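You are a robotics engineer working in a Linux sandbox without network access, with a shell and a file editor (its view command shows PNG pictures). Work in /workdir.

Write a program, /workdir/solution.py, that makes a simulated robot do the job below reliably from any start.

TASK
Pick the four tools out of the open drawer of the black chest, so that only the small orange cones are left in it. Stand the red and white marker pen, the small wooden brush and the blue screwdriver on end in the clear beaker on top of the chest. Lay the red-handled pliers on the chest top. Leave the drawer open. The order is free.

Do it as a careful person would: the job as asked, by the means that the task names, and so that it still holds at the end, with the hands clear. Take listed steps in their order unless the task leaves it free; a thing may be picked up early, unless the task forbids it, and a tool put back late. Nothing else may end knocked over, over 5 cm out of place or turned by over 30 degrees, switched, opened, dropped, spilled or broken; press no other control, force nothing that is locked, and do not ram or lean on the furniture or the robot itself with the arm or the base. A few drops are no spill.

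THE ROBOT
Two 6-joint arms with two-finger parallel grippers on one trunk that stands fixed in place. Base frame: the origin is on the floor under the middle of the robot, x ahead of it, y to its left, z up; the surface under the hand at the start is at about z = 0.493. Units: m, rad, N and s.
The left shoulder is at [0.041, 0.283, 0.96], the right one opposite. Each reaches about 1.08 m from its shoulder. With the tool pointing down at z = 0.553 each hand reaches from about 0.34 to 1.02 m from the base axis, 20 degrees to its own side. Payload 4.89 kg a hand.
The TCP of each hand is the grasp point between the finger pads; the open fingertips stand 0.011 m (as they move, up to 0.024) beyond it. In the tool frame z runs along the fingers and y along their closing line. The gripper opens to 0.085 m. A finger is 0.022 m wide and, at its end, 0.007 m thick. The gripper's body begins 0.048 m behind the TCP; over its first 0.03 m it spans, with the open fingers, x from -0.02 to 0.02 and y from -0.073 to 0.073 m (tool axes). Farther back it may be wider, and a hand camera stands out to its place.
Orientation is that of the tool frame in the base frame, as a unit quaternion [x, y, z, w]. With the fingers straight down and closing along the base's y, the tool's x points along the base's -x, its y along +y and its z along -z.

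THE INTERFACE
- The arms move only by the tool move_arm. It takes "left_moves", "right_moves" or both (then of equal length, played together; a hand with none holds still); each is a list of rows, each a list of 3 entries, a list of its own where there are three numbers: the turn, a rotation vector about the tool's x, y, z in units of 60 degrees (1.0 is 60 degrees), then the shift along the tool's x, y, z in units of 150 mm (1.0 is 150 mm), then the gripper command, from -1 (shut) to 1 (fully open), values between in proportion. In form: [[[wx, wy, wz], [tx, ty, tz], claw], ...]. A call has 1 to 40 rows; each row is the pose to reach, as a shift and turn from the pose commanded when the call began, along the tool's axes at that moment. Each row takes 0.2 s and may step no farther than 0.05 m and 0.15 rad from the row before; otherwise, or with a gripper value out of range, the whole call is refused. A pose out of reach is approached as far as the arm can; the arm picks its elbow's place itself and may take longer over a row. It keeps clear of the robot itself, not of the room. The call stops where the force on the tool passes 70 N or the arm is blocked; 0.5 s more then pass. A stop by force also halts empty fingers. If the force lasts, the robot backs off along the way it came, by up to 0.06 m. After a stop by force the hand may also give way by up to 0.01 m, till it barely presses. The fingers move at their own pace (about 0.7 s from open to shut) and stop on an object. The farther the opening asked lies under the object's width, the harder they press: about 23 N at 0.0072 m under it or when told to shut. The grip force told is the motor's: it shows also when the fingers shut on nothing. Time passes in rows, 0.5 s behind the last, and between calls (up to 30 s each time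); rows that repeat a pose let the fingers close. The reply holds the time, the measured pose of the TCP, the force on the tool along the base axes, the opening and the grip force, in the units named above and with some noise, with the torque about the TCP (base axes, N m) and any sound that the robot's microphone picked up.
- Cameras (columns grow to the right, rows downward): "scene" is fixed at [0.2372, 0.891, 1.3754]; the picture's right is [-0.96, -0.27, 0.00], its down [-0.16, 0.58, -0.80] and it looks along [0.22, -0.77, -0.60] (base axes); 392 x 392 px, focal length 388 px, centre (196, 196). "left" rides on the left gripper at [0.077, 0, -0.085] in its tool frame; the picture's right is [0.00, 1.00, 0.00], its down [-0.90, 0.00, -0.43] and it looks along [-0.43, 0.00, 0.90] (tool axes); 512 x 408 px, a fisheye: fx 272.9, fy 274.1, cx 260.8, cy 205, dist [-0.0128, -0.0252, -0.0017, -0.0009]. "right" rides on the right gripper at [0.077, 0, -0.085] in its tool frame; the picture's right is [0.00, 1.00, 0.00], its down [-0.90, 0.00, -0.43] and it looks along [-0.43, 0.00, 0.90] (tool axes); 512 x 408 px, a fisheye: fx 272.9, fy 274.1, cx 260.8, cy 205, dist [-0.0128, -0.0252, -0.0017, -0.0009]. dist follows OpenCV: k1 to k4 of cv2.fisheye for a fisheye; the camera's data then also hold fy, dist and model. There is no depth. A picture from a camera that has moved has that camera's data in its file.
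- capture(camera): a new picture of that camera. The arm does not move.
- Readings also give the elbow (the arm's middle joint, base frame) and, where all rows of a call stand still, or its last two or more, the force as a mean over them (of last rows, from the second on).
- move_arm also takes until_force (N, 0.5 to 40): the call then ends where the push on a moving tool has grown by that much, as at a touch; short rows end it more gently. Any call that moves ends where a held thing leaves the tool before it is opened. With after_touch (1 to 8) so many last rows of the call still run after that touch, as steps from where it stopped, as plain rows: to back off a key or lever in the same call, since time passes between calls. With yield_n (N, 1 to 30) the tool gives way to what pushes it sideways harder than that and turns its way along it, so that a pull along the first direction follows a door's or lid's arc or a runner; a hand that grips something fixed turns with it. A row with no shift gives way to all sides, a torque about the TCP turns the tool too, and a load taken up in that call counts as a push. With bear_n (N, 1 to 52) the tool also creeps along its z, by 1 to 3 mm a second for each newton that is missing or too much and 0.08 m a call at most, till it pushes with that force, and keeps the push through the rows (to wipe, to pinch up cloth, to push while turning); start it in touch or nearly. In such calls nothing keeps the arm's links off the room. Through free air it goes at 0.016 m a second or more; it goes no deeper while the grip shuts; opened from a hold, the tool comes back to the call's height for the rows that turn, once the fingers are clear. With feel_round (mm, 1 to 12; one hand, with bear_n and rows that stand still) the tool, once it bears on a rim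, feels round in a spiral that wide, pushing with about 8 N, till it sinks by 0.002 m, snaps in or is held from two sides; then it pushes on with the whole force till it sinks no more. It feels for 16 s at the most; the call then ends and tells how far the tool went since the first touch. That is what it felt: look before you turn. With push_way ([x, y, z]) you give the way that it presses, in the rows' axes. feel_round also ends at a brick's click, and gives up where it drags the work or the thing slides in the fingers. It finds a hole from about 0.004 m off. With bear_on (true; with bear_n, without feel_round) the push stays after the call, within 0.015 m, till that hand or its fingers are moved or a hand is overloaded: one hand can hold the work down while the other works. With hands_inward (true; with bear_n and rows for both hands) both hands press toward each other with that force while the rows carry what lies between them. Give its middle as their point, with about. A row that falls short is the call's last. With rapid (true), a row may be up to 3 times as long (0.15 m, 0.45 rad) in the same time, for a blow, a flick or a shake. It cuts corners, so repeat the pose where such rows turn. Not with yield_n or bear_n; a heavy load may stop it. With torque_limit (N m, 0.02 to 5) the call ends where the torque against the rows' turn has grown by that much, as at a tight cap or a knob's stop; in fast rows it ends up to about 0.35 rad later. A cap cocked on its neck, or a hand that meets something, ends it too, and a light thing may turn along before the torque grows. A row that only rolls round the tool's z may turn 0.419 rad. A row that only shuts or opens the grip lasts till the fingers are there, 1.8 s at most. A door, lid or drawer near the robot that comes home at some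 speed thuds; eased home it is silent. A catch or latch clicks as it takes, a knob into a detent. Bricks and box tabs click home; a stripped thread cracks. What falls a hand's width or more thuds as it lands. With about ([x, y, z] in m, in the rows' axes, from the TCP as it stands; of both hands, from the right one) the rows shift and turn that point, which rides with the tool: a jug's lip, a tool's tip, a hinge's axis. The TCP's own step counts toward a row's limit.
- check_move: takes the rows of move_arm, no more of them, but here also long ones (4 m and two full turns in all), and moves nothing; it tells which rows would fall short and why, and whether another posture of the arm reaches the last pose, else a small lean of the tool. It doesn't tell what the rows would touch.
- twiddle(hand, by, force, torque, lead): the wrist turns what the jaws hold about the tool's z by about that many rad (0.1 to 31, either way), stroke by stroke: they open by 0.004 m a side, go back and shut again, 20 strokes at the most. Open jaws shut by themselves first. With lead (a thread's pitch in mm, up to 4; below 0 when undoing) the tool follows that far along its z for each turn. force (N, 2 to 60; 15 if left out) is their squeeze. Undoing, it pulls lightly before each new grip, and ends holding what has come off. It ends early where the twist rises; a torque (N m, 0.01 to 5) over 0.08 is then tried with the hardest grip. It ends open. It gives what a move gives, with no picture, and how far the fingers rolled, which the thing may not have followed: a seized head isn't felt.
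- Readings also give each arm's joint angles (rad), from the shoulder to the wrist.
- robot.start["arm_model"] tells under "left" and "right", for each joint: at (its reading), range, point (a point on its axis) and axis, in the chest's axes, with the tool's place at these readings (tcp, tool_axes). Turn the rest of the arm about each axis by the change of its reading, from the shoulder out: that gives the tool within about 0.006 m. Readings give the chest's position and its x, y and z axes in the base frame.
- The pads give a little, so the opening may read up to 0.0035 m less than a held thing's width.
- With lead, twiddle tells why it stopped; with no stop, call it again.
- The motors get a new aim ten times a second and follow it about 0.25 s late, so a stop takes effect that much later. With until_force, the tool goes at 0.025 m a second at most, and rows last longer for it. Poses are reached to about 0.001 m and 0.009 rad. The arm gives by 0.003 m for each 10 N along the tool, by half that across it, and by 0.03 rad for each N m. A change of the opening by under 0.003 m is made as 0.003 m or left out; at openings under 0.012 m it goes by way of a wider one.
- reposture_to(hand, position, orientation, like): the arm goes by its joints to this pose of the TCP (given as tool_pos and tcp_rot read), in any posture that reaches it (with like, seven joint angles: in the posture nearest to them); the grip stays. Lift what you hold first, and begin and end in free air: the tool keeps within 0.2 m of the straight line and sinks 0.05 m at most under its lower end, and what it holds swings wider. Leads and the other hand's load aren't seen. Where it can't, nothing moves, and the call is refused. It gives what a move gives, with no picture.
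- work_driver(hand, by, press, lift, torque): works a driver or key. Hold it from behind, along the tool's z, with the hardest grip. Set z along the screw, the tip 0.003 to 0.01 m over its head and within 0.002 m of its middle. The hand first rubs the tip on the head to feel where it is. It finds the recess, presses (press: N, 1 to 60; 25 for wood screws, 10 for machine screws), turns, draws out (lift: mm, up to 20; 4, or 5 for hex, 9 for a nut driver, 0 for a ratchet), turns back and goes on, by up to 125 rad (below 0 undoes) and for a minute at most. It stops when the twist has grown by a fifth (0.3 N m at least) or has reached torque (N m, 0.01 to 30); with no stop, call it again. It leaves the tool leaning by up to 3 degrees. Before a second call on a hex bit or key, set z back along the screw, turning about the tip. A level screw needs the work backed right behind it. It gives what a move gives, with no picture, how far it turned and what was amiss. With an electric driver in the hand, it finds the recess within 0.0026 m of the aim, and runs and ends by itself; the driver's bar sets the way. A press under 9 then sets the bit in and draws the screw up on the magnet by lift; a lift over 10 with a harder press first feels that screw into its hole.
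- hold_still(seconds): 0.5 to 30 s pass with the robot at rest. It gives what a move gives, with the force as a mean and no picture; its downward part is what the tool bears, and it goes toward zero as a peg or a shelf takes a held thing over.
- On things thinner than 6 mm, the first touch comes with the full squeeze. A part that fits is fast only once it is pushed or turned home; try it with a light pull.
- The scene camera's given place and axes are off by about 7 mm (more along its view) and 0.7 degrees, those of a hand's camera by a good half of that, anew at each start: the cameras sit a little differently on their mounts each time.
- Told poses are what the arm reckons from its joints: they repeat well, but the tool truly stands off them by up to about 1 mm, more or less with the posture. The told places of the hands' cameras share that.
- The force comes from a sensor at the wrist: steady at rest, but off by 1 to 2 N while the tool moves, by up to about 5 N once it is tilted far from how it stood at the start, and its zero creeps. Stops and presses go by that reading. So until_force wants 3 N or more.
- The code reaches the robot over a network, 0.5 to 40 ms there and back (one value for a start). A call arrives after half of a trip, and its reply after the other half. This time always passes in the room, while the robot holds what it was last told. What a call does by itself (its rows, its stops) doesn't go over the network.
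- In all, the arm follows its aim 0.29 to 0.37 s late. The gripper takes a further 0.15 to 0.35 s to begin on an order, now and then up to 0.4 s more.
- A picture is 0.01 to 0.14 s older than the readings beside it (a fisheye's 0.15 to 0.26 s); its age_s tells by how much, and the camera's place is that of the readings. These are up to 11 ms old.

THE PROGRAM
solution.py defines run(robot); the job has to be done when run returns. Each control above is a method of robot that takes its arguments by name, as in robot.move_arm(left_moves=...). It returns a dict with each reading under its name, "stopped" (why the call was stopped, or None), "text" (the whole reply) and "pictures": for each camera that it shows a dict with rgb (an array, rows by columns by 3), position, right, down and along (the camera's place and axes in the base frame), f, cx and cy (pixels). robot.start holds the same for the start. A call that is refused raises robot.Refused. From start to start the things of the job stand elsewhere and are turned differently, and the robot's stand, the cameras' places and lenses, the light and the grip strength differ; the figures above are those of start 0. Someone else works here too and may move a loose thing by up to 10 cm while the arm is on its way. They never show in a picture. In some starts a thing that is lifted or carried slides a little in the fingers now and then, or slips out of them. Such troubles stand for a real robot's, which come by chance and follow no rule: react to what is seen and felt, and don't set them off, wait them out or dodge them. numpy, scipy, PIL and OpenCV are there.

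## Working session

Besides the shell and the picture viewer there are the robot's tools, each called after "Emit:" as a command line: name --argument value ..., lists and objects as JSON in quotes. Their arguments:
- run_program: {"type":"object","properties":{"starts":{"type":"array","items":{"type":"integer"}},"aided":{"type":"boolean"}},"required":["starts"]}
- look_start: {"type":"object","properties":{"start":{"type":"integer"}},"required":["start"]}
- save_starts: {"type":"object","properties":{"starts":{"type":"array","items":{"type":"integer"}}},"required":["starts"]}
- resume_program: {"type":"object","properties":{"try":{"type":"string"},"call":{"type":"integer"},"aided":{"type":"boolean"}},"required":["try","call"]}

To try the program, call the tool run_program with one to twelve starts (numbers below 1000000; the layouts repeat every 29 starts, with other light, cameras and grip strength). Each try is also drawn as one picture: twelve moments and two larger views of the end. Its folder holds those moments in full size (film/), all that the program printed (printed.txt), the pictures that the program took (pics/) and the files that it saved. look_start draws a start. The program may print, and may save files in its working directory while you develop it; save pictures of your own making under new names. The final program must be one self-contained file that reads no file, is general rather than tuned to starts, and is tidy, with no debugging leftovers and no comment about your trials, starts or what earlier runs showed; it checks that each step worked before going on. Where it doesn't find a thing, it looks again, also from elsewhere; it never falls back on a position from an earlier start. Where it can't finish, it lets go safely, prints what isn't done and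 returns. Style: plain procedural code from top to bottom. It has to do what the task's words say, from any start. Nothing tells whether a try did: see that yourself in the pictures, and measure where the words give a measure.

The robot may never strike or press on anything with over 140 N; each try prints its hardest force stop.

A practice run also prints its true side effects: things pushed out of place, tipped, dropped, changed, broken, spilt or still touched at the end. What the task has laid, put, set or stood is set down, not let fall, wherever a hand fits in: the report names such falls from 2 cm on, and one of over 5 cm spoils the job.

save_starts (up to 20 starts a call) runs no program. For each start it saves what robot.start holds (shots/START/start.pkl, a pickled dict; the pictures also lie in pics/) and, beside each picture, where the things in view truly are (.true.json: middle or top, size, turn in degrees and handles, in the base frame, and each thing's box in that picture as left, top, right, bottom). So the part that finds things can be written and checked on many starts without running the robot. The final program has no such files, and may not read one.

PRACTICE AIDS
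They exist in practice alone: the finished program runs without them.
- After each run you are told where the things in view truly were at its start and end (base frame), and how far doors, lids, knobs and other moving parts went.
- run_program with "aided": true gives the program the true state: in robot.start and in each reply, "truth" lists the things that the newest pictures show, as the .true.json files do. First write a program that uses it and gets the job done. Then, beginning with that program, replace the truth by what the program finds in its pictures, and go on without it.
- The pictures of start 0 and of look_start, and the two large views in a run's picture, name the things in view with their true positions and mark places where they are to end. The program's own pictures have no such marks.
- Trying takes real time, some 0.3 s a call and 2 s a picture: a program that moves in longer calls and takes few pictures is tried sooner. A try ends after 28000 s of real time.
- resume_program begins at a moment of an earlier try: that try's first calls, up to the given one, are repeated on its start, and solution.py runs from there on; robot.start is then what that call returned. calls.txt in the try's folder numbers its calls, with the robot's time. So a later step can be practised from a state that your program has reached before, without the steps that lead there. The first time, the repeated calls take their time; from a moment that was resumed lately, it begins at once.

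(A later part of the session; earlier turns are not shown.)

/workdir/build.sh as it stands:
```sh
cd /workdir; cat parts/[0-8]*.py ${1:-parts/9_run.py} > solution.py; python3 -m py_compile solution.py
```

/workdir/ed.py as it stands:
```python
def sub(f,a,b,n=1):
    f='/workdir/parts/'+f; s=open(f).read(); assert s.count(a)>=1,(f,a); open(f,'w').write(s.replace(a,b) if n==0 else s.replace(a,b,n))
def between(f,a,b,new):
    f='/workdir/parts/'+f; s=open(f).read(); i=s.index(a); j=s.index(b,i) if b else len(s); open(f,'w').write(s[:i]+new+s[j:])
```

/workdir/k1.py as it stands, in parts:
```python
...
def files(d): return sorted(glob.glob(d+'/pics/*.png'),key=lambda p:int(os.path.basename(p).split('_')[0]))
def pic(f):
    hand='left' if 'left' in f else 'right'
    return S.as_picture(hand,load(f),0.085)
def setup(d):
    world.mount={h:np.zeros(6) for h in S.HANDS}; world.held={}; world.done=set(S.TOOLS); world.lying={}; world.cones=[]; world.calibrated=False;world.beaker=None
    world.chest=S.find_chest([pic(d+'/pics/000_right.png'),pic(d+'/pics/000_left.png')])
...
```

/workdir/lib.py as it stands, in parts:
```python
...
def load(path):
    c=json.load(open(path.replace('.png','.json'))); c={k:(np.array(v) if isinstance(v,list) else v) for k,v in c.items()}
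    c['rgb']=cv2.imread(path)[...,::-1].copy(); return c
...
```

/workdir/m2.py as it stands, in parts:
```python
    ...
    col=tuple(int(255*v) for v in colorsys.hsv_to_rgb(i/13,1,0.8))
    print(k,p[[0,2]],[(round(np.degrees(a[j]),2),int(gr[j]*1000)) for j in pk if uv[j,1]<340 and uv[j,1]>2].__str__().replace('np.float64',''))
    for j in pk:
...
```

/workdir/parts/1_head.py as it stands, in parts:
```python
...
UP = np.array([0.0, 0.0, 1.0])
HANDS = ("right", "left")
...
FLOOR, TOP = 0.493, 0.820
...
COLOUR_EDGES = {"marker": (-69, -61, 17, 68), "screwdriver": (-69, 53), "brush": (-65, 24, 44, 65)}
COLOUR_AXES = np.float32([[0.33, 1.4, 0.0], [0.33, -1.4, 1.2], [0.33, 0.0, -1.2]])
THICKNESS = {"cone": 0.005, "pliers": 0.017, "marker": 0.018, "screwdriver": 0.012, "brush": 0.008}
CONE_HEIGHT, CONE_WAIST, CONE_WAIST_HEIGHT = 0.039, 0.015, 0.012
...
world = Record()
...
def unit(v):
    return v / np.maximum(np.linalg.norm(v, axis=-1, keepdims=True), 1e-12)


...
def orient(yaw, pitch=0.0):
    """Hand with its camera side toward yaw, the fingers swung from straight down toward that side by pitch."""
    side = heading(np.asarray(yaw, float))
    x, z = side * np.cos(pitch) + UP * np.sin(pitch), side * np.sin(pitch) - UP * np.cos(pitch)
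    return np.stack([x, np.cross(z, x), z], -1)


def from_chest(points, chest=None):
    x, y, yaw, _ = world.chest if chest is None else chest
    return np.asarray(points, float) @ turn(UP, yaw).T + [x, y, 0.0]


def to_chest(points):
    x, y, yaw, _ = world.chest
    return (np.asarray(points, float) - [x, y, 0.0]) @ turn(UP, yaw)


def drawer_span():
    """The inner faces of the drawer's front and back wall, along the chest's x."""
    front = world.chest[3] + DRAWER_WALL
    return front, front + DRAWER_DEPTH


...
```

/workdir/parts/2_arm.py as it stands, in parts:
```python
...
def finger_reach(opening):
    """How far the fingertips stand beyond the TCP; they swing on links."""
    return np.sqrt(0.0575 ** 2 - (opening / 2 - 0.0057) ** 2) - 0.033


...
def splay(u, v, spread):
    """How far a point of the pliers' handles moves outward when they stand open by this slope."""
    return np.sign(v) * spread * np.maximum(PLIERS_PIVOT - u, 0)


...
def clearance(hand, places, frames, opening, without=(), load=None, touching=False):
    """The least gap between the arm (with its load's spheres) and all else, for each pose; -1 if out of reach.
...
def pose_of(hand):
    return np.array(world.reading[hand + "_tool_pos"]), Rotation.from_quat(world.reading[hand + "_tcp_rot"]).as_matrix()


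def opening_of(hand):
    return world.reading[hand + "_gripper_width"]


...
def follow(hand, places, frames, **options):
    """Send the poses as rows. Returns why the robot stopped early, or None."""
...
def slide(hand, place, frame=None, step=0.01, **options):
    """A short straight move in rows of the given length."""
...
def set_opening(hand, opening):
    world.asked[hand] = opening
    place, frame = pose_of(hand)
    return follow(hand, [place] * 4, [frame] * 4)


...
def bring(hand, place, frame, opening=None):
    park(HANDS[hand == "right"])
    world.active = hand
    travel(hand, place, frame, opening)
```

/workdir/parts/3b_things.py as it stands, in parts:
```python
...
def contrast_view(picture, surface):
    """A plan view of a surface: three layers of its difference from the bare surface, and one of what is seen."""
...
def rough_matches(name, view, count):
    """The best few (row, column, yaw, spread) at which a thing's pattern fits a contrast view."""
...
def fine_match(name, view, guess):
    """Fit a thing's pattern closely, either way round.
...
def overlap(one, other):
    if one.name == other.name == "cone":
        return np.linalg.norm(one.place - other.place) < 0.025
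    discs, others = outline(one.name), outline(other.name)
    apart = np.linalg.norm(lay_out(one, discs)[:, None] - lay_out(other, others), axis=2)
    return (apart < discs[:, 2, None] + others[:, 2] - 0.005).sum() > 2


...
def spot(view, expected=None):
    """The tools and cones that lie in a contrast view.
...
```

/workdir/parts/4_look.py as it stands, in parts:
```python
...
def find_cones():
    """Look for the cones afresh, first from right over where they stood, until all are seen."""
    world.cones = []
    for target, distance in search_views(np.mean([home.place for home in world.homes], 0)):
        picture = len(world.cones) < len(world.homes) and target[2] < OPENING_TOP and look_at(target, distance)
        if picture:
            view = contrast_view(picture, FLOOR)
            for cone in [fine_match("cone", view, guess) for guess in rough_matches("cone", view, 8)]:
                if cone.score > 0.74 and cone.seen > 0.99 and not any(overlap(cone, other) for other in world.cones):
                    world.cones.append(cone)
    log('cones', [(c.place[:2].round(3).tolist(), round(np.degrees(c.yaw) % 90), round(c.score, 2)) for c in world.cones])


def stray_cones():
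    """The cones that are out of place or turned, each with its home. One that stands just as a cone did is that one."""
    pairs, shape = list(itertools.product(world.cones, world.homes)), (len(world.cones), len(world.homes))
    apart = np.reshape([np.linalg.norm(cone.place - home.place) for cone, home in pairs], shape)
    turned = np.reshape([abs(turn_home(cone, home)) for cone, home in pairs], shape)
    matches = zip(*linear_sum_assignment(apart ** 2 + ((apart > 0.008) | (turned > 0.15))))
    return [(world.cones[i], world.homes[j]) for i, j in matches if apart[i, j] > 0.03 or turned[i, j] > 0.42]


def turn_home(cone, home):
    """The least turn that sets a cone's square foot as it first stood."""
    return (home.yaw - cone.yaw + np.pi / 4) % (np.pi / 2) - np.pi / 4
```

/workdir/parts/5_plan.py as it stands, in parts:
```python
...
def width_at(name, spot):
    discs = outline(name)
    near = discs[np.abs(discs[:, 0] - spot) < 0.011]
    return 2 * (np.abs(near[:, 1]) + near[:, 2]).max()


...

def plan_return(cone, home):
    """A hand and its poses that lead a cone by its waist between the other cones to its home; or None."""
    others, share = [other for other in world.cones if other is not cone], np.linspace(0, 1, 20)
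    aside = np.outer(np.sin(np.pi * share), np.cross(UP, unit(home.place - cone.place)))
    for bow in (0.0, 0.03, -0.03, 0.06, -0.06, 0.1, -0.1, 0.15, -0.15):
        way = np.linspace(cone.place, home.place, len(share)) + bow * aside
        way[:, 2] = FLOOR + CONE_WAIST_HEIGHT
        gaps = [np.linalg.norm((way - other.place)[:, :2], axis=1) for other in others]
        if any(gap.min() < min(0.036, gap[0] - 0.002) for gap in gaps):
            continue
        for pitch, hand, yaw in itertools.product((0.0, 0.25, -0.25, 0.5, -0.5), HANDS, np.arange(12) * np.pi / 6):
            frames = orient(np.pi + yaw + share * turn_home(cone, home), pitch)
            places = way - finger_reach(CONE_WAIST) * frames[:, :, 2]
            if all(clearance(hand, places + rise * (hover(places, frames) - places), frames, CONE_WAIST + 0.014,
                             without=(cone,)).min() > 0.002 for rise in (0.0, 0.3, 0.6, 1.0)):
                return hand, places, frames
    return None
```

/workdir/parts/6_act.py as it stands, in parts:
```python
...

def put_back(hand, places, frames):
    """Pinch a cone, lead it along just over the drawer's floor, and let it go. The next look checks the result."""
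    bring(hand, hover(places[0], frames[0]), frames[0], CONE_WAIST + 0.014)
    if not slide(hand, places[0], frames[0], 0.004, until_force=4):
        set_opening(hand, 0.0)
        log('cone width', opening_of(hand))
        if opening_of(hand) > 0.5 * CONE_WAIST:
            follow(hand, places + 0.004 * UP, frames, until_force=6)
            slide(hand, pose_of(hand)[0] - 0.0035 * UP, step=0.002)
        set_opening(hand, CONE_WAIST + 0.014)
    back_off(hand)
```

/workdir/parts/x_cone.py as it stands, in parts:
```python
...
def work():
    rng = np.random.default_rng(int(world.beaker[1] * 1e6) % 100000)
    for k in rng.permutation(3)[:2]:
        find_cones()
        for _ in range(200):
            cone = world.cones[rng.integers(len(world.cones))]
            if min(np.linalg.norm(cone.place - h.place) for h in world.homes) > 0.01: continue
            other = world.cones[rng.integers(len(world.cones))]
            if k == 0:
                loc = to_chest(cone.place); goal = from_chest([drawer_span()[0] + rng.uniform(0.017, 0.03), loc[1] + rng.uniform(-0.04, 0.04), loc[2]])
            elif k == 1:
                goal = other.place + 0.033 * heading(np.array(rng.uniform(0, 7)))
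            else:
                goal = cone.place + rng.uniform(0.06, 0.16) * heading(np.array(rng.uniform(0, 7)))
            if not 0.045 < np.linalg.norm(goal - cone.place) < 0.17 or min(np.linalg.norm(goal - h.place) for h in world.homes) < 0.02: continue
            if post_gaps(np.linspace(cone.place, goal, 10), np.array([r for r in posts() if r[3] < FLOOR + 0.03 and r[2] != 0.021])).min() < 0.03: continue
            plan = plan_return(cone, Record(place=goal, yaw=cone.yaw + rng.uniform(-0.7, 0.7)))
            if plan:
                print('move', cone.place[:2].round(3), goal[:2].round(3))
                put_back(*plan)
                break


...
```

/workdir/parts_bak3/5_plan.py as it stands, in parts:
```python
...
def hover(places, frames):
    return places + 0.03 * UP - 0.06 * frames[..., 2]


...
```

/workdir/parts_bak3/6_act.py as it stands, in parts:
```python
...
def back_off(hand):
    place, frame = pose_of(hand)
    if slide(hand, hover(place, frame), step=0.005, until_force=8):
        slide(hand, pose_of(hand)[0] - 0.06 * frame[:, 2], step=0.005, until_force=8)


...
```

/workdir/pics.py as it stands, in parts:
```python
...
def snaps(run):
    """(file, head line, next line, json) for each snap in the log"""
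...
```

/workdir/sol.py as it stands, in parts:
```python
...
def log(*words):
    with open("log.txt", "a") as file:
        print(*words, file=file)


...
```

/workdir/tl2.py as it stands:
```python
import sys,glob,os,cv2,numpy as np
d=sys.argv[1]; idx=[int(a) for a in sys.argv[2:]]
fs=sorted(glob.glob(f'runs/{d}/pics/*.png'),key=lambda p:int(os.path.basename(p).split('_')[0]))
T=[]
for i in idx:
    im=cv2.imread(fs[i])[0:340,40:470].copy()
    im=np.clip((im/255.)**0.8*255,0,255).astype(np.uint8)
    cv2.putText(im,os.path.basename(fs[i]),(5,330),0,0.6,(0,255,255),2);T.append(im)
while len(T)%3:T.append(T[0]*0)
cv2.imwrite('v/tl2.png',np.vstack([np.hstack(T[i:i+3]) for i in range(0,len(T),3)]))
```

Emit:
run_program --starts '[229,220,211,224,203,218]' --aided true

```text
start 229: the program ran to its end; ended at 223 s after 74 calls; force stops 0; side effects: none; picture: runs/023_start229/film.png
truly, at the start (base frame, m): precision screwdriver middle [0.569, -0.235, 0.5], turned -90.0 degrees; lab beaker middle [1.002, -0.249, 0.867], turned 144.0 degrees; dusting brush middle [0.748, 0.154, 0.498], turned 12.0 degrees; marker pen middle [0.545, 0.139, 0.502], turned -143.0 degrees; pliers middle [0.75, -0.236, 0.501], turned -68.0 degrees; black chest top top [1.005, 0.205, 0.82], turned -90.0 degrees
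truly, at the end (base frame, m): precision screwdriver middle [0.569, -0.235, 0.5], turned -90.0 degrees; lab beaker middle [1.002, -0.249, 0.867], turned 144.0 degrees; dusting brush middle [0.748, 0.154, 0.498], turned 12.0 degrees; marker pen middle [0.545, 0.139, 0.502], turned -143.0 degrees; pliers middle [0.75, -0.236, 0.501], turned -68.0 degrees; black chest top top [1.005, 0.205, 0.82], turned -90.0 degrees
truly, parts that move: top black chest drawer slides from 0 (shut) to 343 (open) mm: 0 at the start, 0 to 0 on the way, 0 at the end; second black chest drawer slides from 0 (shut) to 343 (open) mm: 340 at the start, 340 to 340 on the way, 340 at the end; screwdriver swivel top turns from 0 (shut) to 360 (open) degrees: 0 at the start, 0 to 0 on the way, 0 at the end
move [0.629 0.005] [0.501 0.023]
not done: the pliers
not done: the marker
not done: the brush
not done: the screwdriver

start 220: the program ran to its end; ended at 188 s after 72 calls; force stops 0; side effects: none; picture: runs/023_start220/film.png
truly, at the start (base frame, m): precision screwdriver middle [0.418, -0.285, 0.5], turned -90.0 degrees; lab beaker middle [0.855, -0.116, 0.867], turned 109.0 degrees; dusting brush middle [0.612, 0.245, 0.498], turned -17.0 degrees; marker pen middle [0.408, 0.064, 0.502], turned -124.0 degrees; pliers middle [0.608, -0.045, 0.501], turned 106.0 degrees; black chest top top [0.855, 0.155, 0.82], turned -90.0 degrees
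truly, at the end (base frame, m): precision screwdriver middle [0.418, -0.285, 0.5], turned -90.0 degrees; lab beaker middle [0.855, -0.116, 0.867], turned 109.0 degrees; dusting brush middle [0.612, 0.245, 0.498], turned -17.0 degrees; marker pen middle [0.408, 0.064, 0.502], turned -124.0 degrees; pliers middle [0.608, -0.045, 0.501], turned 106.0 degrees; black chest top top [0.855, 0.155, 0.82], turned -90.0 degrees
truly, parts that move: top black chest drawer slides from 0 (shut) to 343 (open) mm: 0 at the start, 0 to 0 on the way, 0 at the end; second black chest drawer slides from 0 (shut) to 343 (open) mm: 340 at the start, 340 to 340 on the way, 340 at the end; screwdriver swivel top turns from 0 (shut) to 360 (open) degrees: 0 at the start, 0 to 0 on the way, 0 at the end
move [ 0.479 -0.165] [ 0.547 -0.202]
not done: the pliers
not done: the marker
not done: the brush
not done: the screwdriver

start 211: the program ran to its end; ended at 221 s after 77 calls; force stops 0; side effects: none; picture: runs/023_start211/film.png
truly, at the start (base frame, m): precision screwdriver middle [0.619, -0.235, 0.5], turned -90.0 degrees; lab beaker middle [0.884, -0.3, 0.867], turned 21.0 degrees; dusting brush middle [0.607, 0.285, 0.498], turned 154.0 degrees; marker pen middle [0.545, 0.113, 0.502], turned -90.0 degrees; pliers middle [0.774, 0.071, 0.501], turned -114.0 degrees; black chest top top [1.055, 0.205, 0.82], turned -90.0 degrees
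truly, at the end (base frame, m): precision screwdriver middle [0.619, -0.235, 0.5], turned -90.0 degrees; lab beaker middle [0.884, -0.3, 0.867], turned 21.0 degrees; dusting brush middle [0.607, 0.285, 0.498], turned 154.0 degrees; marker pen middle [0.545, 0.113, 0.502], turned -90.0 degrees; pliers middle [0.774, 0.071, 0.501], turned -114.0 degrees; black chest top top [1.055, 0.205, 0.82], turned -90.0 degrees
truly, parts that move: screwdriver swivel top turns from 0 (shut) to 360 (open) degrees: 0 at the start, 0 to 0 on the way, 0 at the end; top black chest drawer slides from 0 (shut) to 343 (open) mm: 0 at the start, 0 to 0 on the way, 0 at the end; second black chest drawer slides from 0 (shut) to 343 (open) mm: 340 at the start, 340 to 340 on the way, 340 at the end
move [ 0.608 -0.054] [ 0.552 -0.024]
not done: the pliers
not done: the marker
not done: the brush
not done: the screwdriver

start 224: the program ran to its end; ended at 215 s after 76 calls; force stops 0; side effects: none; picture: runs/023_start224/film.png
truly, at the start (base frame, m): precision screwdriver middle [0.618, -0.135, 0.5], turned -90.0 degrees; lab beaker middle [0.954, -0.118, 0.867], turned 59.0 degrees; dusting brush middle [0.732, 0.355, 0.498], turned 66.0 degrees; marker pen middle [0.602, 0.18, 0.502], turned 15.0 degrees; pliers middle [0.786, -0.051, 0.501], turned -131.0 degrees; black chest top top [1.055, 0.305, 0.82], turned -90.0 degrees
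truly, at the end (base frame, m): precision screwdriver middle [0.618, -0.135, 0.5], turned -90.0 degrees; lab beaker middle [0.954, -0.118, 0.867], turned 59.0 degrees; dusting brush middle [0.732, 0.355, 0.498], turned 66.0 degrees; marker pen middle [0.602, 0.18, 0.502], turned 15.0 degrees; pliers middle [0.786, -0.051, 0.501], turned -131.0 degrees; black chest top top [1.055, 0.305, 0.82], turned -90.0 degrees
truly, parts that move: screwdriver swivel top turns from 0 (shut) to 360 (open) degrees: 0 at the start, 0 to 0 on the way, 0 at the end; top black chest drawer slides from 0 (shut) to 343 (open) mm: 0 at the start, 0 to 0 on the way, 0 at the end; second black chest drawer slides from 0 (shut) to 343 (open) mm: 340 at the start, 340 to 340 on the way, 340 at the end
move [0.608 0.104] [0.551 0.124]
not done: the pliers
not done: the marker
not done: the brush
not done: the screwdriver

start 203: the program ran to its end; ended at 180 s after 65 calls; force stops 0; side effects: track cone was pushed out of place; picture: runs/023_start203/film.png
truly, at the start (base frame, m): precision screwdriver middle [0.418, -0.185, 0.5], turned -90.0 degrees; lab beaker middle [0.818, -0.336, 0.867], turned -98.0 degrees; dusting brush middle [0.51, 0.355, 0.498], turned 50.0 degrees; marker pen middle [0.4, 0.177, 0.502], turned -102.0 degrees; pliers middle [0.599, 0.071, 0.501], turned -36.0 degrees; black chest top top [0.855, 0.255, 0.82], turned -90.0 degrees
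truly, at the end (base frame, m): precision screwdriver middle [0.418, -0.185, 0.5], turned -90.0 degrees; lab beaker middle [0.818, -0.336, 0.867], turned -98.0 degrees; dusting brush middle [0.51, 0.355, 0.498], turned 50.0 degrees; marker pen middle [0.4, 0.177, 0.502], turned -102.0 degrees; pliers middle [0.599, 0.071, 0.501], turned -36.0 degrees; black chest top top [0.855, 0.255, 0.82], turned -90.0 degrees
truly, parts that move: screwdriver swivel top turns from 0 (shut) to 360 (open) degrees: 0 at the start, 0 to 0 on the way, 0 at the end; top black chest drawer slides from 0 (shut) to 343 (open) mm: 0 at the start, 0 to 0 on the way, 0 at the end; second black chest drawer slides from 0 (shut) to 343 (open) mm: 340 at the start, 340 to 340 on the way, 340 at the end
move [ 0.48  -0.066] [ 0.354 -0.076]
a cone cannot be seen or cannot be reached
a cone cannot be seen or cannot be reached
not done: the pliers
not done: the marker
not done: the brush
not done: the screwdriver
not done: the cones

start 218: the program ran to its end; ended at 249 s after 79 calls; force stops 0; side effects: none; picture: runs/023_start218/film.png
truly, at the start (base frame, m): precision screwdriver middle [0.618, -0.185, 0.5], turned -90.0 degrees; lab beaker middle [0.996, -0.035, 0.867], turned -81.0 degrees; dusting brush middle [0.82, 0.028, 0.498], turned 101.0 degrees; marker pen middle [0.593, 0.21, 0.502], turned 61.0 degrees; pliers middle [0.745, -0.095, 0.501], turned -98.0 degrees; black chest top top [1.055, 0.255, 0.82], turned -90.0 degrees
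truly, at the end (base frame, m): precision screwdriver middle [0.618, -0.185, 0.5], turned -90.0 degrees; lab beaker middle [0.996, -0.035, 0.867], turned -81.0 degrees; dusting brush middle [0.82, 0.028, 0.498], turned 101.0 degrees; marker pen middle [0.593, 0.21, 0.502], turned 61.0 degrees; pliers middle [0.733, -0.164, 0.501], turned -31.0 degrees; black chest top top [1.055, 0.255, 0.82], turned -90.0 degrees
truly, parts that move: top black chest drawer slides from 0 (shut) to 343 (open) mm: 0 at the start, 0 to 0 on the way, 0 at the end; second black chest drawer slides from 0 (shut) to 343 (open) mm: 340 at the start, 340 to 340 on the way, 340 at the end; screwdriver swivel top turns from 0 (shut) to 360 (open) degrees: 0 at the start, 0 to 0 on the way, 0 at the end
move [0.68  0.055] [0.585 0.088]
move [ 0.679 -0.066] [ 0.558 -0.047]
not done: the pliers
not done: the marker
not done: the brush
not done: the screwdriver
```

```bash
cd /workdir && grep -E "^(\[|homes|cones|cone width|TROUBLE)" runs/023_start203/log.txt | sed 's/np.float64//g; s/np.float32//g; s/[][()]//g; s/, / /g' | cut -c1-200; python3 - <<'EOF'
import json
for l in open('/workdir/runs/023_start218/snaps.jsonl'):
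    j=json.loads(l)
    print(j['hand'][0],round(j['time']),[([round(x,3) for x in t['centre'][:2]]) for t in j['truth'] or [] if 'pliers' in t['name']],end=' | ')
EOF
```

```text
 0.85548824  0.25443133 -0.00317884 -0.53613966
homes 0.48 0.055 39 0.41 0.055 1 0.48 -0.005 52 0.409 -0.005 13 0.48 -0.065 65 0.409 -0.065 26
cones 0.41 0.055 90 0.92 0.48 0.055 39 0.93 0.41 -0.005 12 0.89 0.48 -0.005 52 0.9 0.48 -0.066 65 0.86 0.409 -0.065 26 0.83 0.388 0.128 57 0.76
cone width 0.0153
cones 0.409 0.055 89 0.94 0.479 0.054 38 0.92 0.408 -0.005 12 0.89 0.478 -0.005 51 0.9 0.408 -0.064 25 0.82 0.388 0.128 58 0.77
cones 0.409 0.055 89 0.93 0.479 0.054 39 0.93 0.478 -0.005 52 0.91 0.409 -0.005 12 0.89 0.408 -0.064 25 0.82 0.388 0.128 60 0.77
TROUBLE a cone cannot be seen or cannot be reached
cones 0.409 0.055 89 0.94 0.479 0.054 39 0.93 0.479 -0.005 52 0.91 0.409 -0.005 12 0.9 0.408 -0.064 26 0.82 0.389 0.128 58 0.77
TROUBLE a cone cannot be seen or cannot be reachedTraceback (most recent call last):
  File "<stdin>", line 4, in <module>
TypeError: type NoneType doesn't define __round__ method
```

```bash
cd /workdir && python3 - <<'EOF'
import json
for l in open('/workdir/runs/023_start218/snaps.jsonl'):
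    j=json.loads(l)
    print(j['hand'][0],[([round(x,3) for x in t['centre'][:2]]) for t in j['truth'] or [] if 'pliers' in t['name']],end=' | ')
print()
from k1 import *
import cv2
d='runs/023_start203'; setup(d); fs=files(d)
j=[json.loads(l) for l in open(d+'/snaps.jsonl')][-1]; world.chest=np.array(j['chest'])
p=pic(fs[-1]); v=S.contrast_view(p,S.FLOOR)
for g in S.rough_matches('cone',v,8):
    c=S.fine_match('cone',v,g); print(c.place.round(3),round(c.score,2),round(c.partial,2),round(c.seen,2))
print(S.from_chest([S.drawer_span()[0],-0.33,0]))
cv2.imwrite('v/a.png',np.hstack([p.rgb[...,::-1],cv2.resize(v.image[...,::-1],(int(v.image.shape[1]*408/v.image.shape[0]),408))]))
EOF
```

```text
r [[0.745, -0.095]] | r [[0.745, -0.095]] | r [[0.745, -0.095]] | r [[0.745, -0.095]] | r [[0.745, -0.095]] | r [[0.745, -0.095]] | r [[0.745, -0.095]] | l [[0.745, -0.095]] | l [[0.745, -0.095]] | l [[0.745, -0.095]] | l [[0.745, -0.095]] | l [[0.745, -0.095]] | l [[0.745, -0.095]] | l [[0.745, -0.095]] | r [[0.733, -0.164]] | r [[0.733, -0.164]] | 
[0.407 0.05  0.495] 0.94 0.94 1.0
[0.476 0.05  0.495] 0.92 0.92 1.0
[ 0.476 -0.009  0.495] 0.91 0.91 1.0
[ 0.407 -0.009  0.495] 0.89 0.89 1.0
[ 0.407 -0.068  0.495] 0.82 0.82 1.0
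[0.387 0.123 0.495] 0.77 0.77 1.0
[ 0.351 -0.079  0.495] 0.74 0.74 1.0
[0.562 0.129 0.495] 0.7 0.7 0.98
[ 0.3343022  -0.07391357  0.        ]
```

View /workdir/v/a.png

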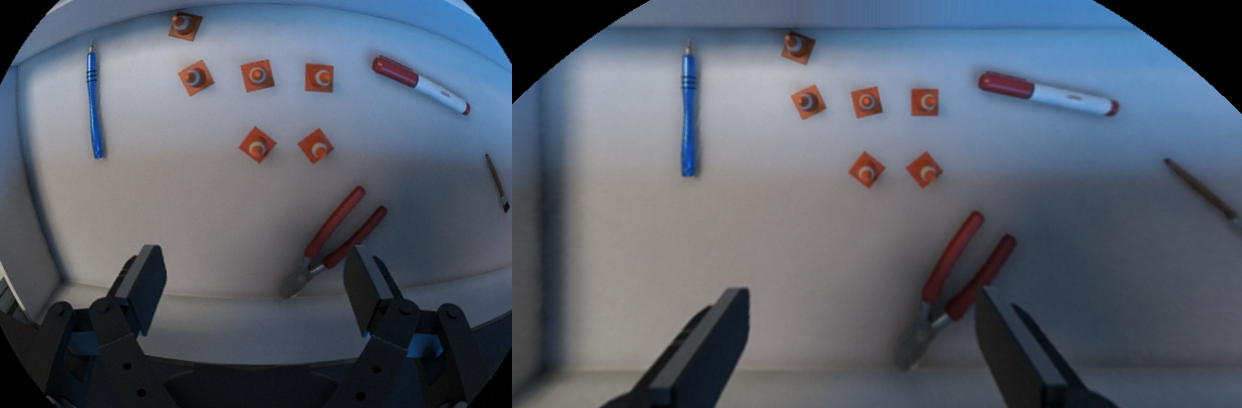

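```bash
cd /workdir && grep -vE "^    snap" runs/023_start218/log.txt | tail -22 | sed 's/np.float64//g; s/np.float32//g; s/[][()]//g; s/, / /g' | cut -c1-200; tail -36 runs/023_start218/calls.txt | tr '\n' ';'; python3 tl2.py 023_start218 -3 -2 -1
```

```text
    right 24 {} t 174  0.6963 -0.0772  0.6152 -0.6  0.3  0.3 0.0287 None
    right 22 {'until_force': 4} t 179  0.6846 -0.0693  0.5294 -0.7  0.4  0.9 0.0287 None
    right 4 {} t 181  0.6846 -0.0693  0.5295 -1.  -0.1  0.3 0.0 None
cone width 0.0
    right 4 {} t 183  0.6846 -0.0693  0.5295 -1.   0.2  0.7 0.0287 None
    right 18 {'until_force': 8} t 187  0.6979 -0.0762  0.6172 -0.8  0.4  0.1 0.0287 None
    right 34 {} t 195  0.6912 -0.0053  0.6763 -0.2 -0.1 -1.1 0.0287 None
    right 4 {} t 197  0.6912 -0.0053  0.6763  0.  -0.2 -1.  0.0851 None
cones 0.61 0.054 89 0.93 0.586 0.088 42 0.92 0.679 -0.007 51 0.9 0.609 -0.006 12 0.89 0.657 -0.062 55 0.86 0.608 -0.066 25 0.8
    right 4 {} t 203  0.6912 -0.0053  0.6763  0.1 -0.1 -0.9 0.029 None
    right 32 {} t 211 0.6043 0.0777 0.6173 -0.4 -0.4  0.5 0.029 None
    right 23 {'until_force': 4} t 216 0.5913 0.0851 0.5287 -0.8  0.8  0.4 0.029 None
    right 4 {} t 218 0.5913 0.0851 0.5287 -0.9  0.8  0.6 0.015 None
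cone width 0.015
    right 20 {'until_force': 6} t 225 0.6846 0.0519 0.5325 -0.8  0.6  0.4 0.015 None
    right 2 {} t 226 0.6849 0.0521 0.5296 -0.9  0.1  0.3 0.015 None
    right 4 {} t 228 0.6849 0.0521 0.5296 -0.8  0.2  0.5 0.0287 None
    right 18 {'until_force': 8} t 233 0.6975 0.0435 0.6171 -0.6  0.3 -0.3 0.0287 None
    right 32 {} t 240  0.6909 -0.0049  0.6767 -0.4  0.4 -0.6 0.0287 None
    right 4 {} t 242  0.6909 -0.005   0.6767 -0.5  0.5 -0.8 0.0851 None
cones 0.61 0.054 89 0.94 0.68 0.054 37 0.91 0.609 -0.006 12 0.88 0.679 -0.007 51 0.89 0.657 -0.061 56 0.86 0.608 -0.065 25 0.81
    right 24 {} t 249  0.4576 -0.4813  1.1604 -0.5  0.3 -0.5 0.0851 None
44 125.6 s move_arm;45 129.5 s move_arm;46 134.8 s move_arm;47 136.9 s move_arm;48 142.6 s move_arm;49 143.7 s move_arm;50 145.6 s move_arm;51 149.9 s move_arm;52 153.6 s move_arm;53 155.9 s move_arm;54 156.9 s hold_still;55 157.0 s capture;56 165.9 s move_arm;57 168.0 s move_arm;58 173.7 s move_arm;59 178.8 s move_arm;60 180.9 s move_arm;61 183.1 s move_arm;62 187.4 s move_arm;63 195.1 s move_arm;64 197.4 s move_arm;65 198.4 s hold_still;66 198.4 s capture;67 203.4 s move_arm;68 210.7 s move_arm;69 216.0 s move_arm;70 218.1 s move_arm;71 225.4 s move_arm;72 226.5 s move_arm;73 228.4 s move_arm;74 232.6 s move_arm;75 240.0 s move_arm;76 242.1 s move_arm;77 243.1 s hold_still;78 243.1 s capture;79 249.3 s move_arm;
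```

View /workdir/v/tl2.png

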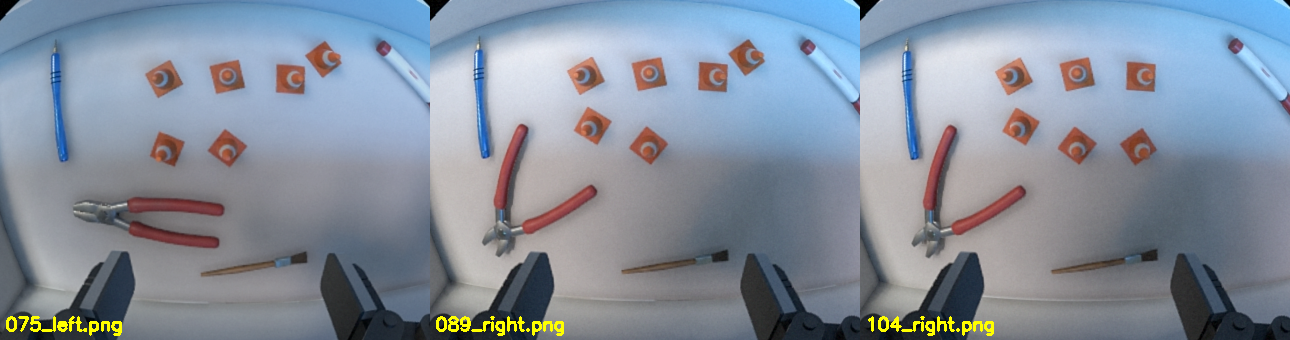

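```bash
cd /workdir && cat > k2.py <<'EOF'
from k1 import *
import json
d='runs/023_start218'; setup(d); fs=files(d)
j=[json.loads(l) for l in open(d+'/snaps.jsonl')][-1]; world.chest=np.array(j['chest']); world.done=set()
print([t for t in j['truth'] if 'pliers' in t['name']])
for f in (fs[-1],'runs/021_start205/pics/093_left.png'):
    p=pic(f); v=S.contrast_view(p,S.FLOOR)
    for g in S.rough_matches('pliers',v,3):
        c=S.fine_match('pliers',v,g); print(c.place.round(3),round(np.degrees(c.yaw)),round(c.spread,2),round(c.score,2),round(c.seen,2))
    print([t.name for t in S.spot(v)])
EOF
python3 k2.py; grep -h "^homes\|^\[" runs/023_start218/log.txt | head -2 | cut -c1-200; grep -i "mount\|calib" runs/023_start218/log.txt | cut -c1-200; cat runs/0{14,15,16,17,18}_*/log.txt | grep -io "spread[ =]*[0-9.]*" | sort | uniq -c | sort -k3 -n | tail -8; grep -n "spread" parts/*.py | grep -v "^parts/x_" | cut -c1-170
```

```text
[{'name': 'pliers', 'centre': [0.733, -0.164, 0.501], 'size': [0.173, 0.04, 0.016], 'yaw': -31.0, 'tilt': 1, 'foot_top_z': [0.492, 0.51], 'handles': [[0.702, -0.137, 0.5]]}]
[ 0.744 -0.162  0.501] 315 0.24 0.87 1.0
[ 0.744 -0.162  0.501] 315 0.24 0.87 1.0
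[ 0.788 -0.137  0.501] 284 0.19 0.58 0.79
['brush', 'screwdriver', 'pliers', 'marker', 'cone', 'cone', 'cone', 'cone', 'cone', 'cone']
[ 0.72  -0.059  0.501] 68 0.22 0.91 1.0
[ 0.72  -0.059  0.501] 428 0.22 0.91 1.0
[ 0.683 -0.022  0.501] 392 0.24 0.7 1.0
['brush', 'screwdriver', 'pliers', 'marker', 'cone', 'cone', 'cone', 'cone', 'cone', 'cone']
[ 1.05764352  0.24856909 -0.00828265 -0.53636908]
homes [([0.68, 0.055], 38), ([0.679, -0.005], 52), ([0.609, 0.056], 89), ([0.609, -0.005], 12), ([0.679, -0.066], 64), ([0.608, -0.065], 25)]
right mount [ 0.0013 -0.0002  0.0063 -0.0075  0.0011  0.0084] 0.09102213167778928 6
left mount [-0.0022  0.0007  0.0045  0.0013 -0.0139 -0.002 ] 0.11755646807618803 6
parts/2_arm.py:85:def splay(u, v, spread):
parts/2_arm.py:87:    return np.sign(v) * spread * np.maximum(PLIERS_PIVOT - u, 0)
parts/2_arm.py:93:    return thing.place + u * heading(thing.yaw) + (v + splay(u, v, thing.spread)) * heading(thing.yaw + np.pi / 2)
parts/3b_things.py:42:def pattern_of(name, surface, yaw, spread, step):
parts/3b_things.py:52:        middle = v0 + share * (v1 - v0) + splay(u * CELL, v0, spread) / CELL
parts/3b_things.py:65:    """The best few (row, column, yaw, spread) at which a thing's pattern fits a contrast view."""
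parts/3b_things.py:106:        row, column, yaw, spread = pose / scale
parts/3b_things.py:107:        aside = v + splay(u * CELL, v, spread * (name == "pliers")) / CELL
parts/3b_things.py:112:        return common / (energy + own.sum()) - 0.01 * abs(spread), common / (energy + own @ seen + 1e-3), seen.mean()
parts/3b_things.py:127:    row, column, yaw, spread = best / scale
parts/3b_things.py:130:    spread = np.clip(spread, 0.0, PLIERS_SPREAD) * (name == "pliers")
parts/3b_things.py:131:    return Record(name=name, place=place, yaw=yaw + world.chest[2], spread=spread, surface=view.surface,
parts/3b_things.py:137:    return fine_match(thing.name, view, (*cell, thing.yaw - world.chest[2], thing.spread))
parts/4_look.py:58:    log('    see', *[f'{t.name}:{t.score:.2f}/{t.seen:.2f}/{t.steepness:.2f}/{t.spread:.2f}@{t.place[:2].round(4)},{np.degrees(t.yaw) % 360:.0f}' for t
parts/5_plan.py:55:    grips = [make_grip(hand, thing.name, spot, facing, pitch, spare + 2 * splay(spot - 0.011, 1, thing.spread))
parts/5_plan.py:141:    discs[:, 1] += splay(discs[:, 0], discs[:, 1], thing.spread)
parts/5_plan.py:146:    opening = (v * np.sin(inward) > 0.001)[:, 0] & (thing.spread < 0.18)
parts/6_act.py:92:    return Record(name=grip.name, place=place + frame @ grip.middle, yaw=np.arctan2(along[1], along[0]), spread=0.0,
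```

```bash
cd /workdir && for d in runs/01[4-9]_*; do m=$(grep -o "pliers:[0-9./]*@" $d/log.txt 2>/dev/null| cut -d/ -f4 | tr -d @ | sort -n | tail -1); echo -n "$m "; done | tr ' ' '\n' | sort -n | uniq -c | tr '\n' ';'; echo; cat > k3.py <<'EOF'
from k1 import *
import json
S.PLIERS_SPREAD=0.6
d='runs/023_start218'; setup(d); fs=files(d)
j=[json.loads(l) for l in open(d+'/snaps.jsonl')][-1]; world.chest=np.array(j['chest']); world.done=set()
p=pic(fs[-1]); v=S.contrast_view(p,S.FLOOR)
for c in S.spot(v): print(c.name,c.place.round(3),round(np.degrees(c.yaw)),round(c.spread,2),round(c.score,2),round(c.seen,2))
for u in (0.005,0.015,0.02,0.024,0.03,0.049): print(u,S.width_at('pliers',u).round(4),(S.width_at('pliers',u)+2*S.splay(u-0.011,1,0.42)).round(4))
EOF
python3 k3.py
```

```text
      2 ;     27 0.01;     17 0.02;      1 0.14;      1 0.21;      1 0.22;      8 0.23;
brush [0.818 0.024 0.497] 101 0.0 0.89 1.0
screwdriver [ 0.61  -0.192  0.499] 178 0.0 0.88 1.0
pliers [ 0.744 -0.162  0.501] 315 0.24 0.87 1.0
marker [0.59  0.214 0.502] 60 0.0 0.82 1.0
cone [0.605 0.053 0.495] -1 0.0 0.94 1.0
cone [0.676 0.053 0.495] 37 0.0 0.91 1.0
cone [ 0.675 -0.009  0.495] 52 0.0 0.89 1.0
cone [ 0.604 -0.008  0.495] 13 0.0 0.89 1.0
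cone [ 0.654 -0.065  0.495] 57 0.0 0.86 1.0
cone [ 0.603 -0.07   0.495] 25 0.0 0.82 1.0
0.005 0.046 0.0922
0.015 0.044 0.0818
0.02 0.042 0.0756
0.024 0.042 0.0722
0.03 0.035 0.0602
0.049 0.024 0.0332
```

```bash
cd /workdir && python3 - <<'EOF'
from ed import *
sub('4_look.py','''                if cone.score > 0.74 and cone.seen > 0.99 and not any(overlap(cone, other) for other in world.cones):
''','''                known = world.cones + list(world.lying.values())
                if cone.score > 0.68 and cone.seen > 0.99 and not any(overlap(cone, other) for other in known):
''')
sub('x_cone.py','rng.permutation(3)[:2]','(0, 1, 2)')
EOF
./build.sh parts/x_cone.py
```

```text
(no output)
```

Emit:
run_program --starts '[203,221,209,217]' --aided true

```text
start 203: the program ran to its end; ended at 280 s after 99 calls; force stops 0; side effects: none; picture: runs/024_start203/film.png
truly, at the start (base frame, m): precision screwdriver middle [0.418, -0.185, 0.5], turned -90.0 degrees; lab beaker middle [0.818, -0.336, 0.867], turned -98.0 degrees; dusting brush middle [0.51, 0.355, 0.498], turned 50.0 degrees; marker pen middle [0.4, 0.177, 0.502], turned -102.0 degrees; pliers middle [0.599, 0.071, 0.501], turned -36.0 degrees; black chest top top [0.855, 0.255, 0.82], turned -90.0 degrees
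truly, at the end (base frame, m): precision screwdriver middle [0.418, -0.185, 0.5], turned -90.0 degrees; lab beaker middle [0.818, -0.336, 0.867], turned -98.0 degrees; dusting brush middle [0.51, 0.355, 0.498], turned 50.0 degrees; marker pen middle [0.4, 0.177, 0.502], turned -102.0 degrees; pliers middle [0.599, 0.071, 0.501], turned -36.0 degrees; black chest top top [0.855, 0.255, 0.82], turned -90.0 degrees; dish cloth middle [0.866, -0.672, 1.101], its own corners [[0.7, -0.524, 1.101], [0.719, -0.826, 1.102], [1.022, -0.813, 1.101], [1.003, -0.511, 1.103]], 100% lying open
truly, parts that move: screwdriver swivel top turns from 0 (shut) to 360 (open) degrees: 0 at the start, 0 to 0 on the way, 0 at the end; top black chest drawer slides from 0 (shut) to 343 (open) mm: 0 at the start, 0 to 0 on the way, 0 at the end; second black chest drawer slides from 0 (shut) to 343 (open) mm: 340 at the start, 340 to 340 on the way, 340 at the end
move [0.409 0.055] [0.359 0.073]
move [ 0.408 -0.064] [ 0.548 -0.091]
not done: the pliers
not done: the marker
not done: the brush
not done: the screwdriver

start 221: the program ran to its end; ended at 255 s after 88 calls; force stops 0; side effects: track cone was pushed out of place; picture: runs/024_start221/film.png
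truly, at the start (base frame, m): precision screwdriver middle [0.418, -0.285, 0.5], turned -90.0 degrees; lab beaker middle [0.888, -0.295, 0.867], turned 58.0 degrees; dusting brush middle [0.409, 0.252, 0.498], turned -126.0 degrees; marker pen middle [0.411, 0.08, 0.502], turned -56.0 degrees; pliers middle [0.594, 0.119, 0.501], turned 60.0 degrees; black chest top top [0.855, 0.155, 0.82], turned -90.0 degrees
truly, at the end (base frame, m): precision screwdriver middle [0.418, -0.285, 0.5], turned -90.0 degrees; lab beaker middle [0.888, -0.295, 0.867], turned 58.0 degrees; dusting brush middle [0.409, 0.252, 0.498], turned -126.0 degrees; marker pen middle [0.411, 0.08, 0.502], turned -56.0 degrees; pliers middle [0.594, 0.119, 0.501], turned 60.0 degrees; black chest top top [0.855, 0.155, 0.82], turned -90.0 degrees
truly, parts that move: top black chest drawer slides from 0 (shut) to 343 (open) mm: 0 at the start, 0 to 0 on the way, 0 at the end; second black chest drawer slides from 0 (shut) to 343 (open) mm: 340 at the start, 340 to 340 on the way, 340 at the end; screwdriver swivel top turns from 0 (shut) to 360 (open) degrees: 0 at the start, 0 to 0 on the way, 0 at the end
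move [ 0.478 -0.165] [ 0.358 -0.158]
move [ 0.479 -0.105] [ 0.537 -0.042]
a cone cannot be seen or cannot be reached
a cone cannot be seen or cannot be reached
not done: the pliers
not done: the marker
not done: the brush
not done: the screwdriver
not done: the cones

start 209: the program ran to its end; ended at 286 s after 98 calls; force stops 0; side effects: track cone was pushed out of place; track cone was pushed out of place; picture: runs/024_start209/film.png
truly, at the start (base frame, m): precision screwdriver middle [0.618, -0.185, 0.5], turned -90.0 degrees; lab beaker middle [0.984, 0.069, 0.867], turned 117.0 degrees; dusting brush middle [0.84, 0.055, 0.498], turned 88.0 degrees; marker pen middle [0.606, 0.17, 0.502], turned -8.0 degrees; pliers middle [0.823, -0.127, 0.501], turned -76.0 degrees; black chest top top [1.055, 0.255, 0.82], turned -90.0 degrees
truly, at the end (base frame, m): precision screwdriver middle [0.618, -0.185, 0.5], turned -90.0 degrees; dusting brush middle [0.84, 0.055, 0.498], turned 88.0 degrees; marker pen middle [0.606, 0.17, 0.502], turned -8.0 degrees; pliers middle [0.823, -0.127, 0.501], turned -76.0 degrees
truly, parts that move: top black chest drawer slides from 0 (shut) to 343 (open) mm: 0 at the start, 0 to 0 on the way, 0 at the end; second black chest drawer slides from 0 (shut) to 343 (open) mm: 340 at the start, 340 to 340 on the way, 340 at the end; screwdriver swivel top turns from 0 (shut) to 360 (open) degrees: 0 at the start, 0 to 0 on the way, 0 at the end
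move [ 0.61  -0.066] [ 0.561 -0.095]
move [ 0.609 -0.005] [ 0.605 -0.102]
not done: the pliers
not done: the marker
not done: the brush
not done: the screwdriver

start 217: the program ran to its end; ended at 276 s after 99 calls; force stops 0; side effects: track cone was pushed out of place; track cone was pushed out of place; picture: runs/024_start217/film.png
truly, at the start (base frame, m): precision screwdriver middle [0.618, -0.235, 0.5], turned -90.0 degrees; lab beaker middle [0.986, -0.355, 0.867], turned 167.0 degrees; dusting brush middle [0.748, 0.205, 0.498], turned 16.0 degrees; marker pen middle [0.598, 0.158, 0.502], turned -46.0 degrees; pliers middle [0.798, -0.006, 0.501], turned 93.0 degrees; black chest top top [1.055, 0.205, 0.82], turned -90.0 degrees
truly, at the end (base frame, m): precision screwdriver middle [0.618, -0.235, 0.5], turned -90.0 degrees; lab beaker middle [0.986, -0.355, 0.867], turned 167.0 degrees; dusting brush middle [0.748, 0.205, 0.498], turned 16.0 degrees; marker pen middle [0.598, 0.158, 0.502], turned -46.0 degrees; pliers middle [0.798, -0.006, 0.501], turned 93.0 degrees; black chest top top [1.055, 0.205, 0.82], turned -90.0 degrees
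truly, parts that move: top black chest drawer slides from 0 (shut) to 343 (open) mm: 0 at the start, 0 to 0 on the way, 0 at the end; second black chest drawer slides from 0 (shut) to 343 (open) mm: 340 at the start, 340 to 340 on the way, 340 at the end; screwdriver swivel top turns from 0 (shut) to 360 (open) degrees: 0 at the start, 0 to 0 on the way, 0 at the end
move [ 0.678 -0.114] [ 0.555 -0.079]
move [ 0.608 -0.114] [ 0.667 -0.089]
not done: the pliers
not done: the marker
not done: the brush
not done: the screwdriver
```

```bash
cd /workdir && grep -E "^(\[|homes|cones|cone width|TROUBLE)" runs/024_start221/log.txt | sed 's/np.float64//g; s/np.float32//g; s/[][()]//g; s/, / /g' | cut -c1-200; cat > k4.py <<'EOF'
from k1 import *
import json,pickle,time,itertools
d='runs/024_start221'; setup(d)
j=[json.loads(l) for l in open(d+'/snaps.jsonl')][-1]; world.chest=np.array(j['chest']); world.beaker=np.array(j['beaker'])
st=pickle.load(open(sorted(glob.glob('shots/*/start.pkl'))[0],'rb'))
world.base={h:np.add(st["arm_model"][h]["point"][0],st["chest position"]) for h in S.HANDS}
world.homes=[Record(place=np.array([x,y,0.4955]),yaw=0.) for x in (0.409,0.479) for y in (-0.165,-0.105,-0.045)]
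print(S.from_chest([S.drawer_span()[0],-0.3,0]))
rng=np.random.default_rng(0)
for gap in (0.015,0.018,0.022,0.026,0.03):
    r=[]
    t=time.time()
    for k in range(8):
        world.cones=[Record(place=h.place.copy(),yaw=0.) for h in world.homes]
        i=rng.integers(6); c=world.cones[i]; loc=S.to_chest(c.place)
        c.place=S.from_chest([S.drawer_span()[0]+gap,loc[1]+rng.uniform(-.04,.04),loc[2]]); c.yaw=rng.uniform(-.7,.7)
        p=S.plan_return(c,world.homes[i]); r.append(p and round(float(np.arccos(-p[2][0][2,2])),2))
    print(gap,r,round((time.time()-t)/8,1))
EOF
python3 k4.py
```

```text
 0.85352089  0.15742978  0.00088919 -0.53566024
homes 0.479 -0.045 40 0.479 -0.105 53 0.408 -0.044 0 0.408 -0.105 13 0.478 -0.165 66 0.408 -0.165 26
cones 0.408 -0.045 89 0.94 0.479 -0.045 39 0.91 0.478 -0.105 52 0.9 0.408 -0.105 13 0.9 0.478 -0.165 66 0.86 0.408 -0.165 26 0.83
cone width 0.0152
cones 0.408 -0.045 89 0.94 0.479 -0.045 39 0.92 0.478 -0.105 51 0.9 0.408 -0.105 13 0.89 0.408 -0.165 26 0.82 0.358 -0.158 53 0.79
cones 0.408 -0.045 90 0.93 0.479 -0.045 39 0.92 0.479 -0.105 51 0.91 0.408 -0.105 12 0.9 0.408 -0.165 26 0.82 0.358 -0.158 53 0.8
cone width 0.0152
cones 0.408 -0.045 90 0.94 0.479 -0.045 40 0.93 0.409 -0.105 13 0.9 0.536 -0.043 78 0.88 0.409 -0.165 27 0.83 0.359 -0.159 54 0.77
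cone width 0.0152
cones 0.409 -0.045 90 0.93 0.479 -0.045 39 0.93 0.409 -0.105 13 0.89 0.478 -0.104 54 0.91 0.409 -0.165 26 0.82 0.359 -0.159 53 0.77
TROUBLE a cone cannot be seen or cannot be reached
cones 0.409 -0.045 90 0.94 0.479 -0.045 39 0.93 0.409 -0.105 13 0.9 0.478 -0.105 54 0.91 0.409 -0.165 26 0.83 0.359 -0.159 54 0.77
TROUBLE a cone cannot be seen or cannot be reached
[ 0.33412762 -0.14303218  0.        ]
0.015 [None, None, None, None, 0.5, None, None, 0.5] 2.7
0.018 [0.25, 0.25, None, 0.25, 0.25, None, 0.25, 0.25] 0.4
0.022 [None, None, 0.25, 0.25, 0.25, None, 0.25, 0.25] 0.9
0.026 [0.25, 0.25, 0.25, None, 0.25, 0.25, 0.25, 0.25] 0.5
0.03 [0.25, None, 0.25, None, 0.25, 0.25, None, 0.25] 0.3
```

```bash
cd /workdir && python3 - <<'EOF'
from ed import *
between('5_plan.py','def plan_return(',None,'''def plan_return(cone, home):
    """A hand and its poses that bring a cone home by its waist, between the other cones or else over them; or None."""
    share, shift = np.r_[0, np.linspace(0, 1, 20), 1], home.place - cone.place
    low_ways = [(bow, 0.004) for bow in (0.0, 0.03, -0.03, 0.06, -0.06, 0.1, -0.1, 0.15, -0.15)]
    for bow, lift in low_ways + [(0.0, CONE_HEIGHT + 0.006)]:
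        way = cone.place + np.outer(share, shift) + bow * np.outer(np.sin(np.pi * share), np.cross(UP, unit(shift)))
        gaps = [np.linalg.norm(way - other.place, axis=1) for other in world.cones if other is not cone]
        if any(gap[-1] < 0.036 or lift < CONE_HEIGHT and gap.min() < min(0.036, gap[0] - 0.002) for gap in gaps):
            continue
        way[:, 2] = FLOOR + CONE_WAIST_HEIGHT + np.pad(np.full(len(way) - 2, lift), 1)
        for pitch, hand, yaw in itertools.product((0.0, 0.25, -0.25, 0.5, -0.5), HANDS, np.arange(12) * np.pi / 6):
            frames = orient(np.pi + yaw + share * turn_home(cone, home), pitch)
            places, ends = way - finger_reach(CONE_WAIST) * frames[:, :, 2], frames[[0, -1]]
            ways_in = [(places[[0, -1]] + rise * hover(0 * UP, ends), ends) for rise in (0.15, 0.3, 0.6, 1.0)]
            if all(clearance(hand, *poses, CONE_WAIST + 0.014, without=(cone,)).min() > 0.002
                   for poses in [(places, frames)] + ways_in):
                return hand, places, frames
    return None


''')
between('6_act.py','def put_back(',None,'''def put_back(hand, places, frames):
    """Pinch a cone, lead it along its way, and set it down. The next look checks the result."""
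    bring(hand, hover(places[0], frames[0]), frames[0], CONE_WAIST + 0.014)
    if not slide(hand, places[0], frames[0], 0.004, until_force=4):
        set_opening(hand, 0.0)
        log('cone width', opening_of(hand))
        if opening_of(hand) > 0.5 * CONE_WAIST:
            follow(hand, places[1:-1], frames[1:-1], until_force=6)
            slide(hand, pose_of(hand)[0] * [1, 1, 0] + places[-1] * UP, step=0.002, until_force=4)
        set_opening(hand, CONE_WAIST + 0.014)
    back_off(hand)


''')
sub('4_look.py','apart[i, j] > 0.03 or','apart[i, j] > 0.02 or')
sub('x_cone.py','for k in (0, 1, 2):','for k in (0,):')
sub('x_cone.py','''            other = world.cones[''','''            if to_chest(cone.place)[0] < drawer_span()[0] + 0.11: continue
            other = world.cones[''')
sub('x_cone.py','rng.uniform(0.017, 0.03), loc[1] + rng.uniform(-0.04, 0.04)','rng.uniform(0.017, 0.025), loc[1] + rng.uniform(-0.01, 0.01)')
EOF
./build.sh parts/x_cone.py; python3 k4.py
```

```text
[ 0.33412762 -0.14303218  0.        ]
0.015 [None, None, None, None, 0.5, None, None, 0.5] 4.3
0.018 [0.25, 0.25, 0.25, 0.25, 0.25, 0.25, 0.25, 0.25] 0.7
0.022 [0.25, None, 0.25, 0.25, 0.25, None, 0.25, 0.25] 1.4
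0.026 [0.25, 0.25, 0.25, 0.25, 0.25, 0.25, 0.25, 0.25] 0.6
0.03 [0.25, 0.25, 0.25, 0.25, 0.25, 0.25, 0.25, 0.25] 0.6
```

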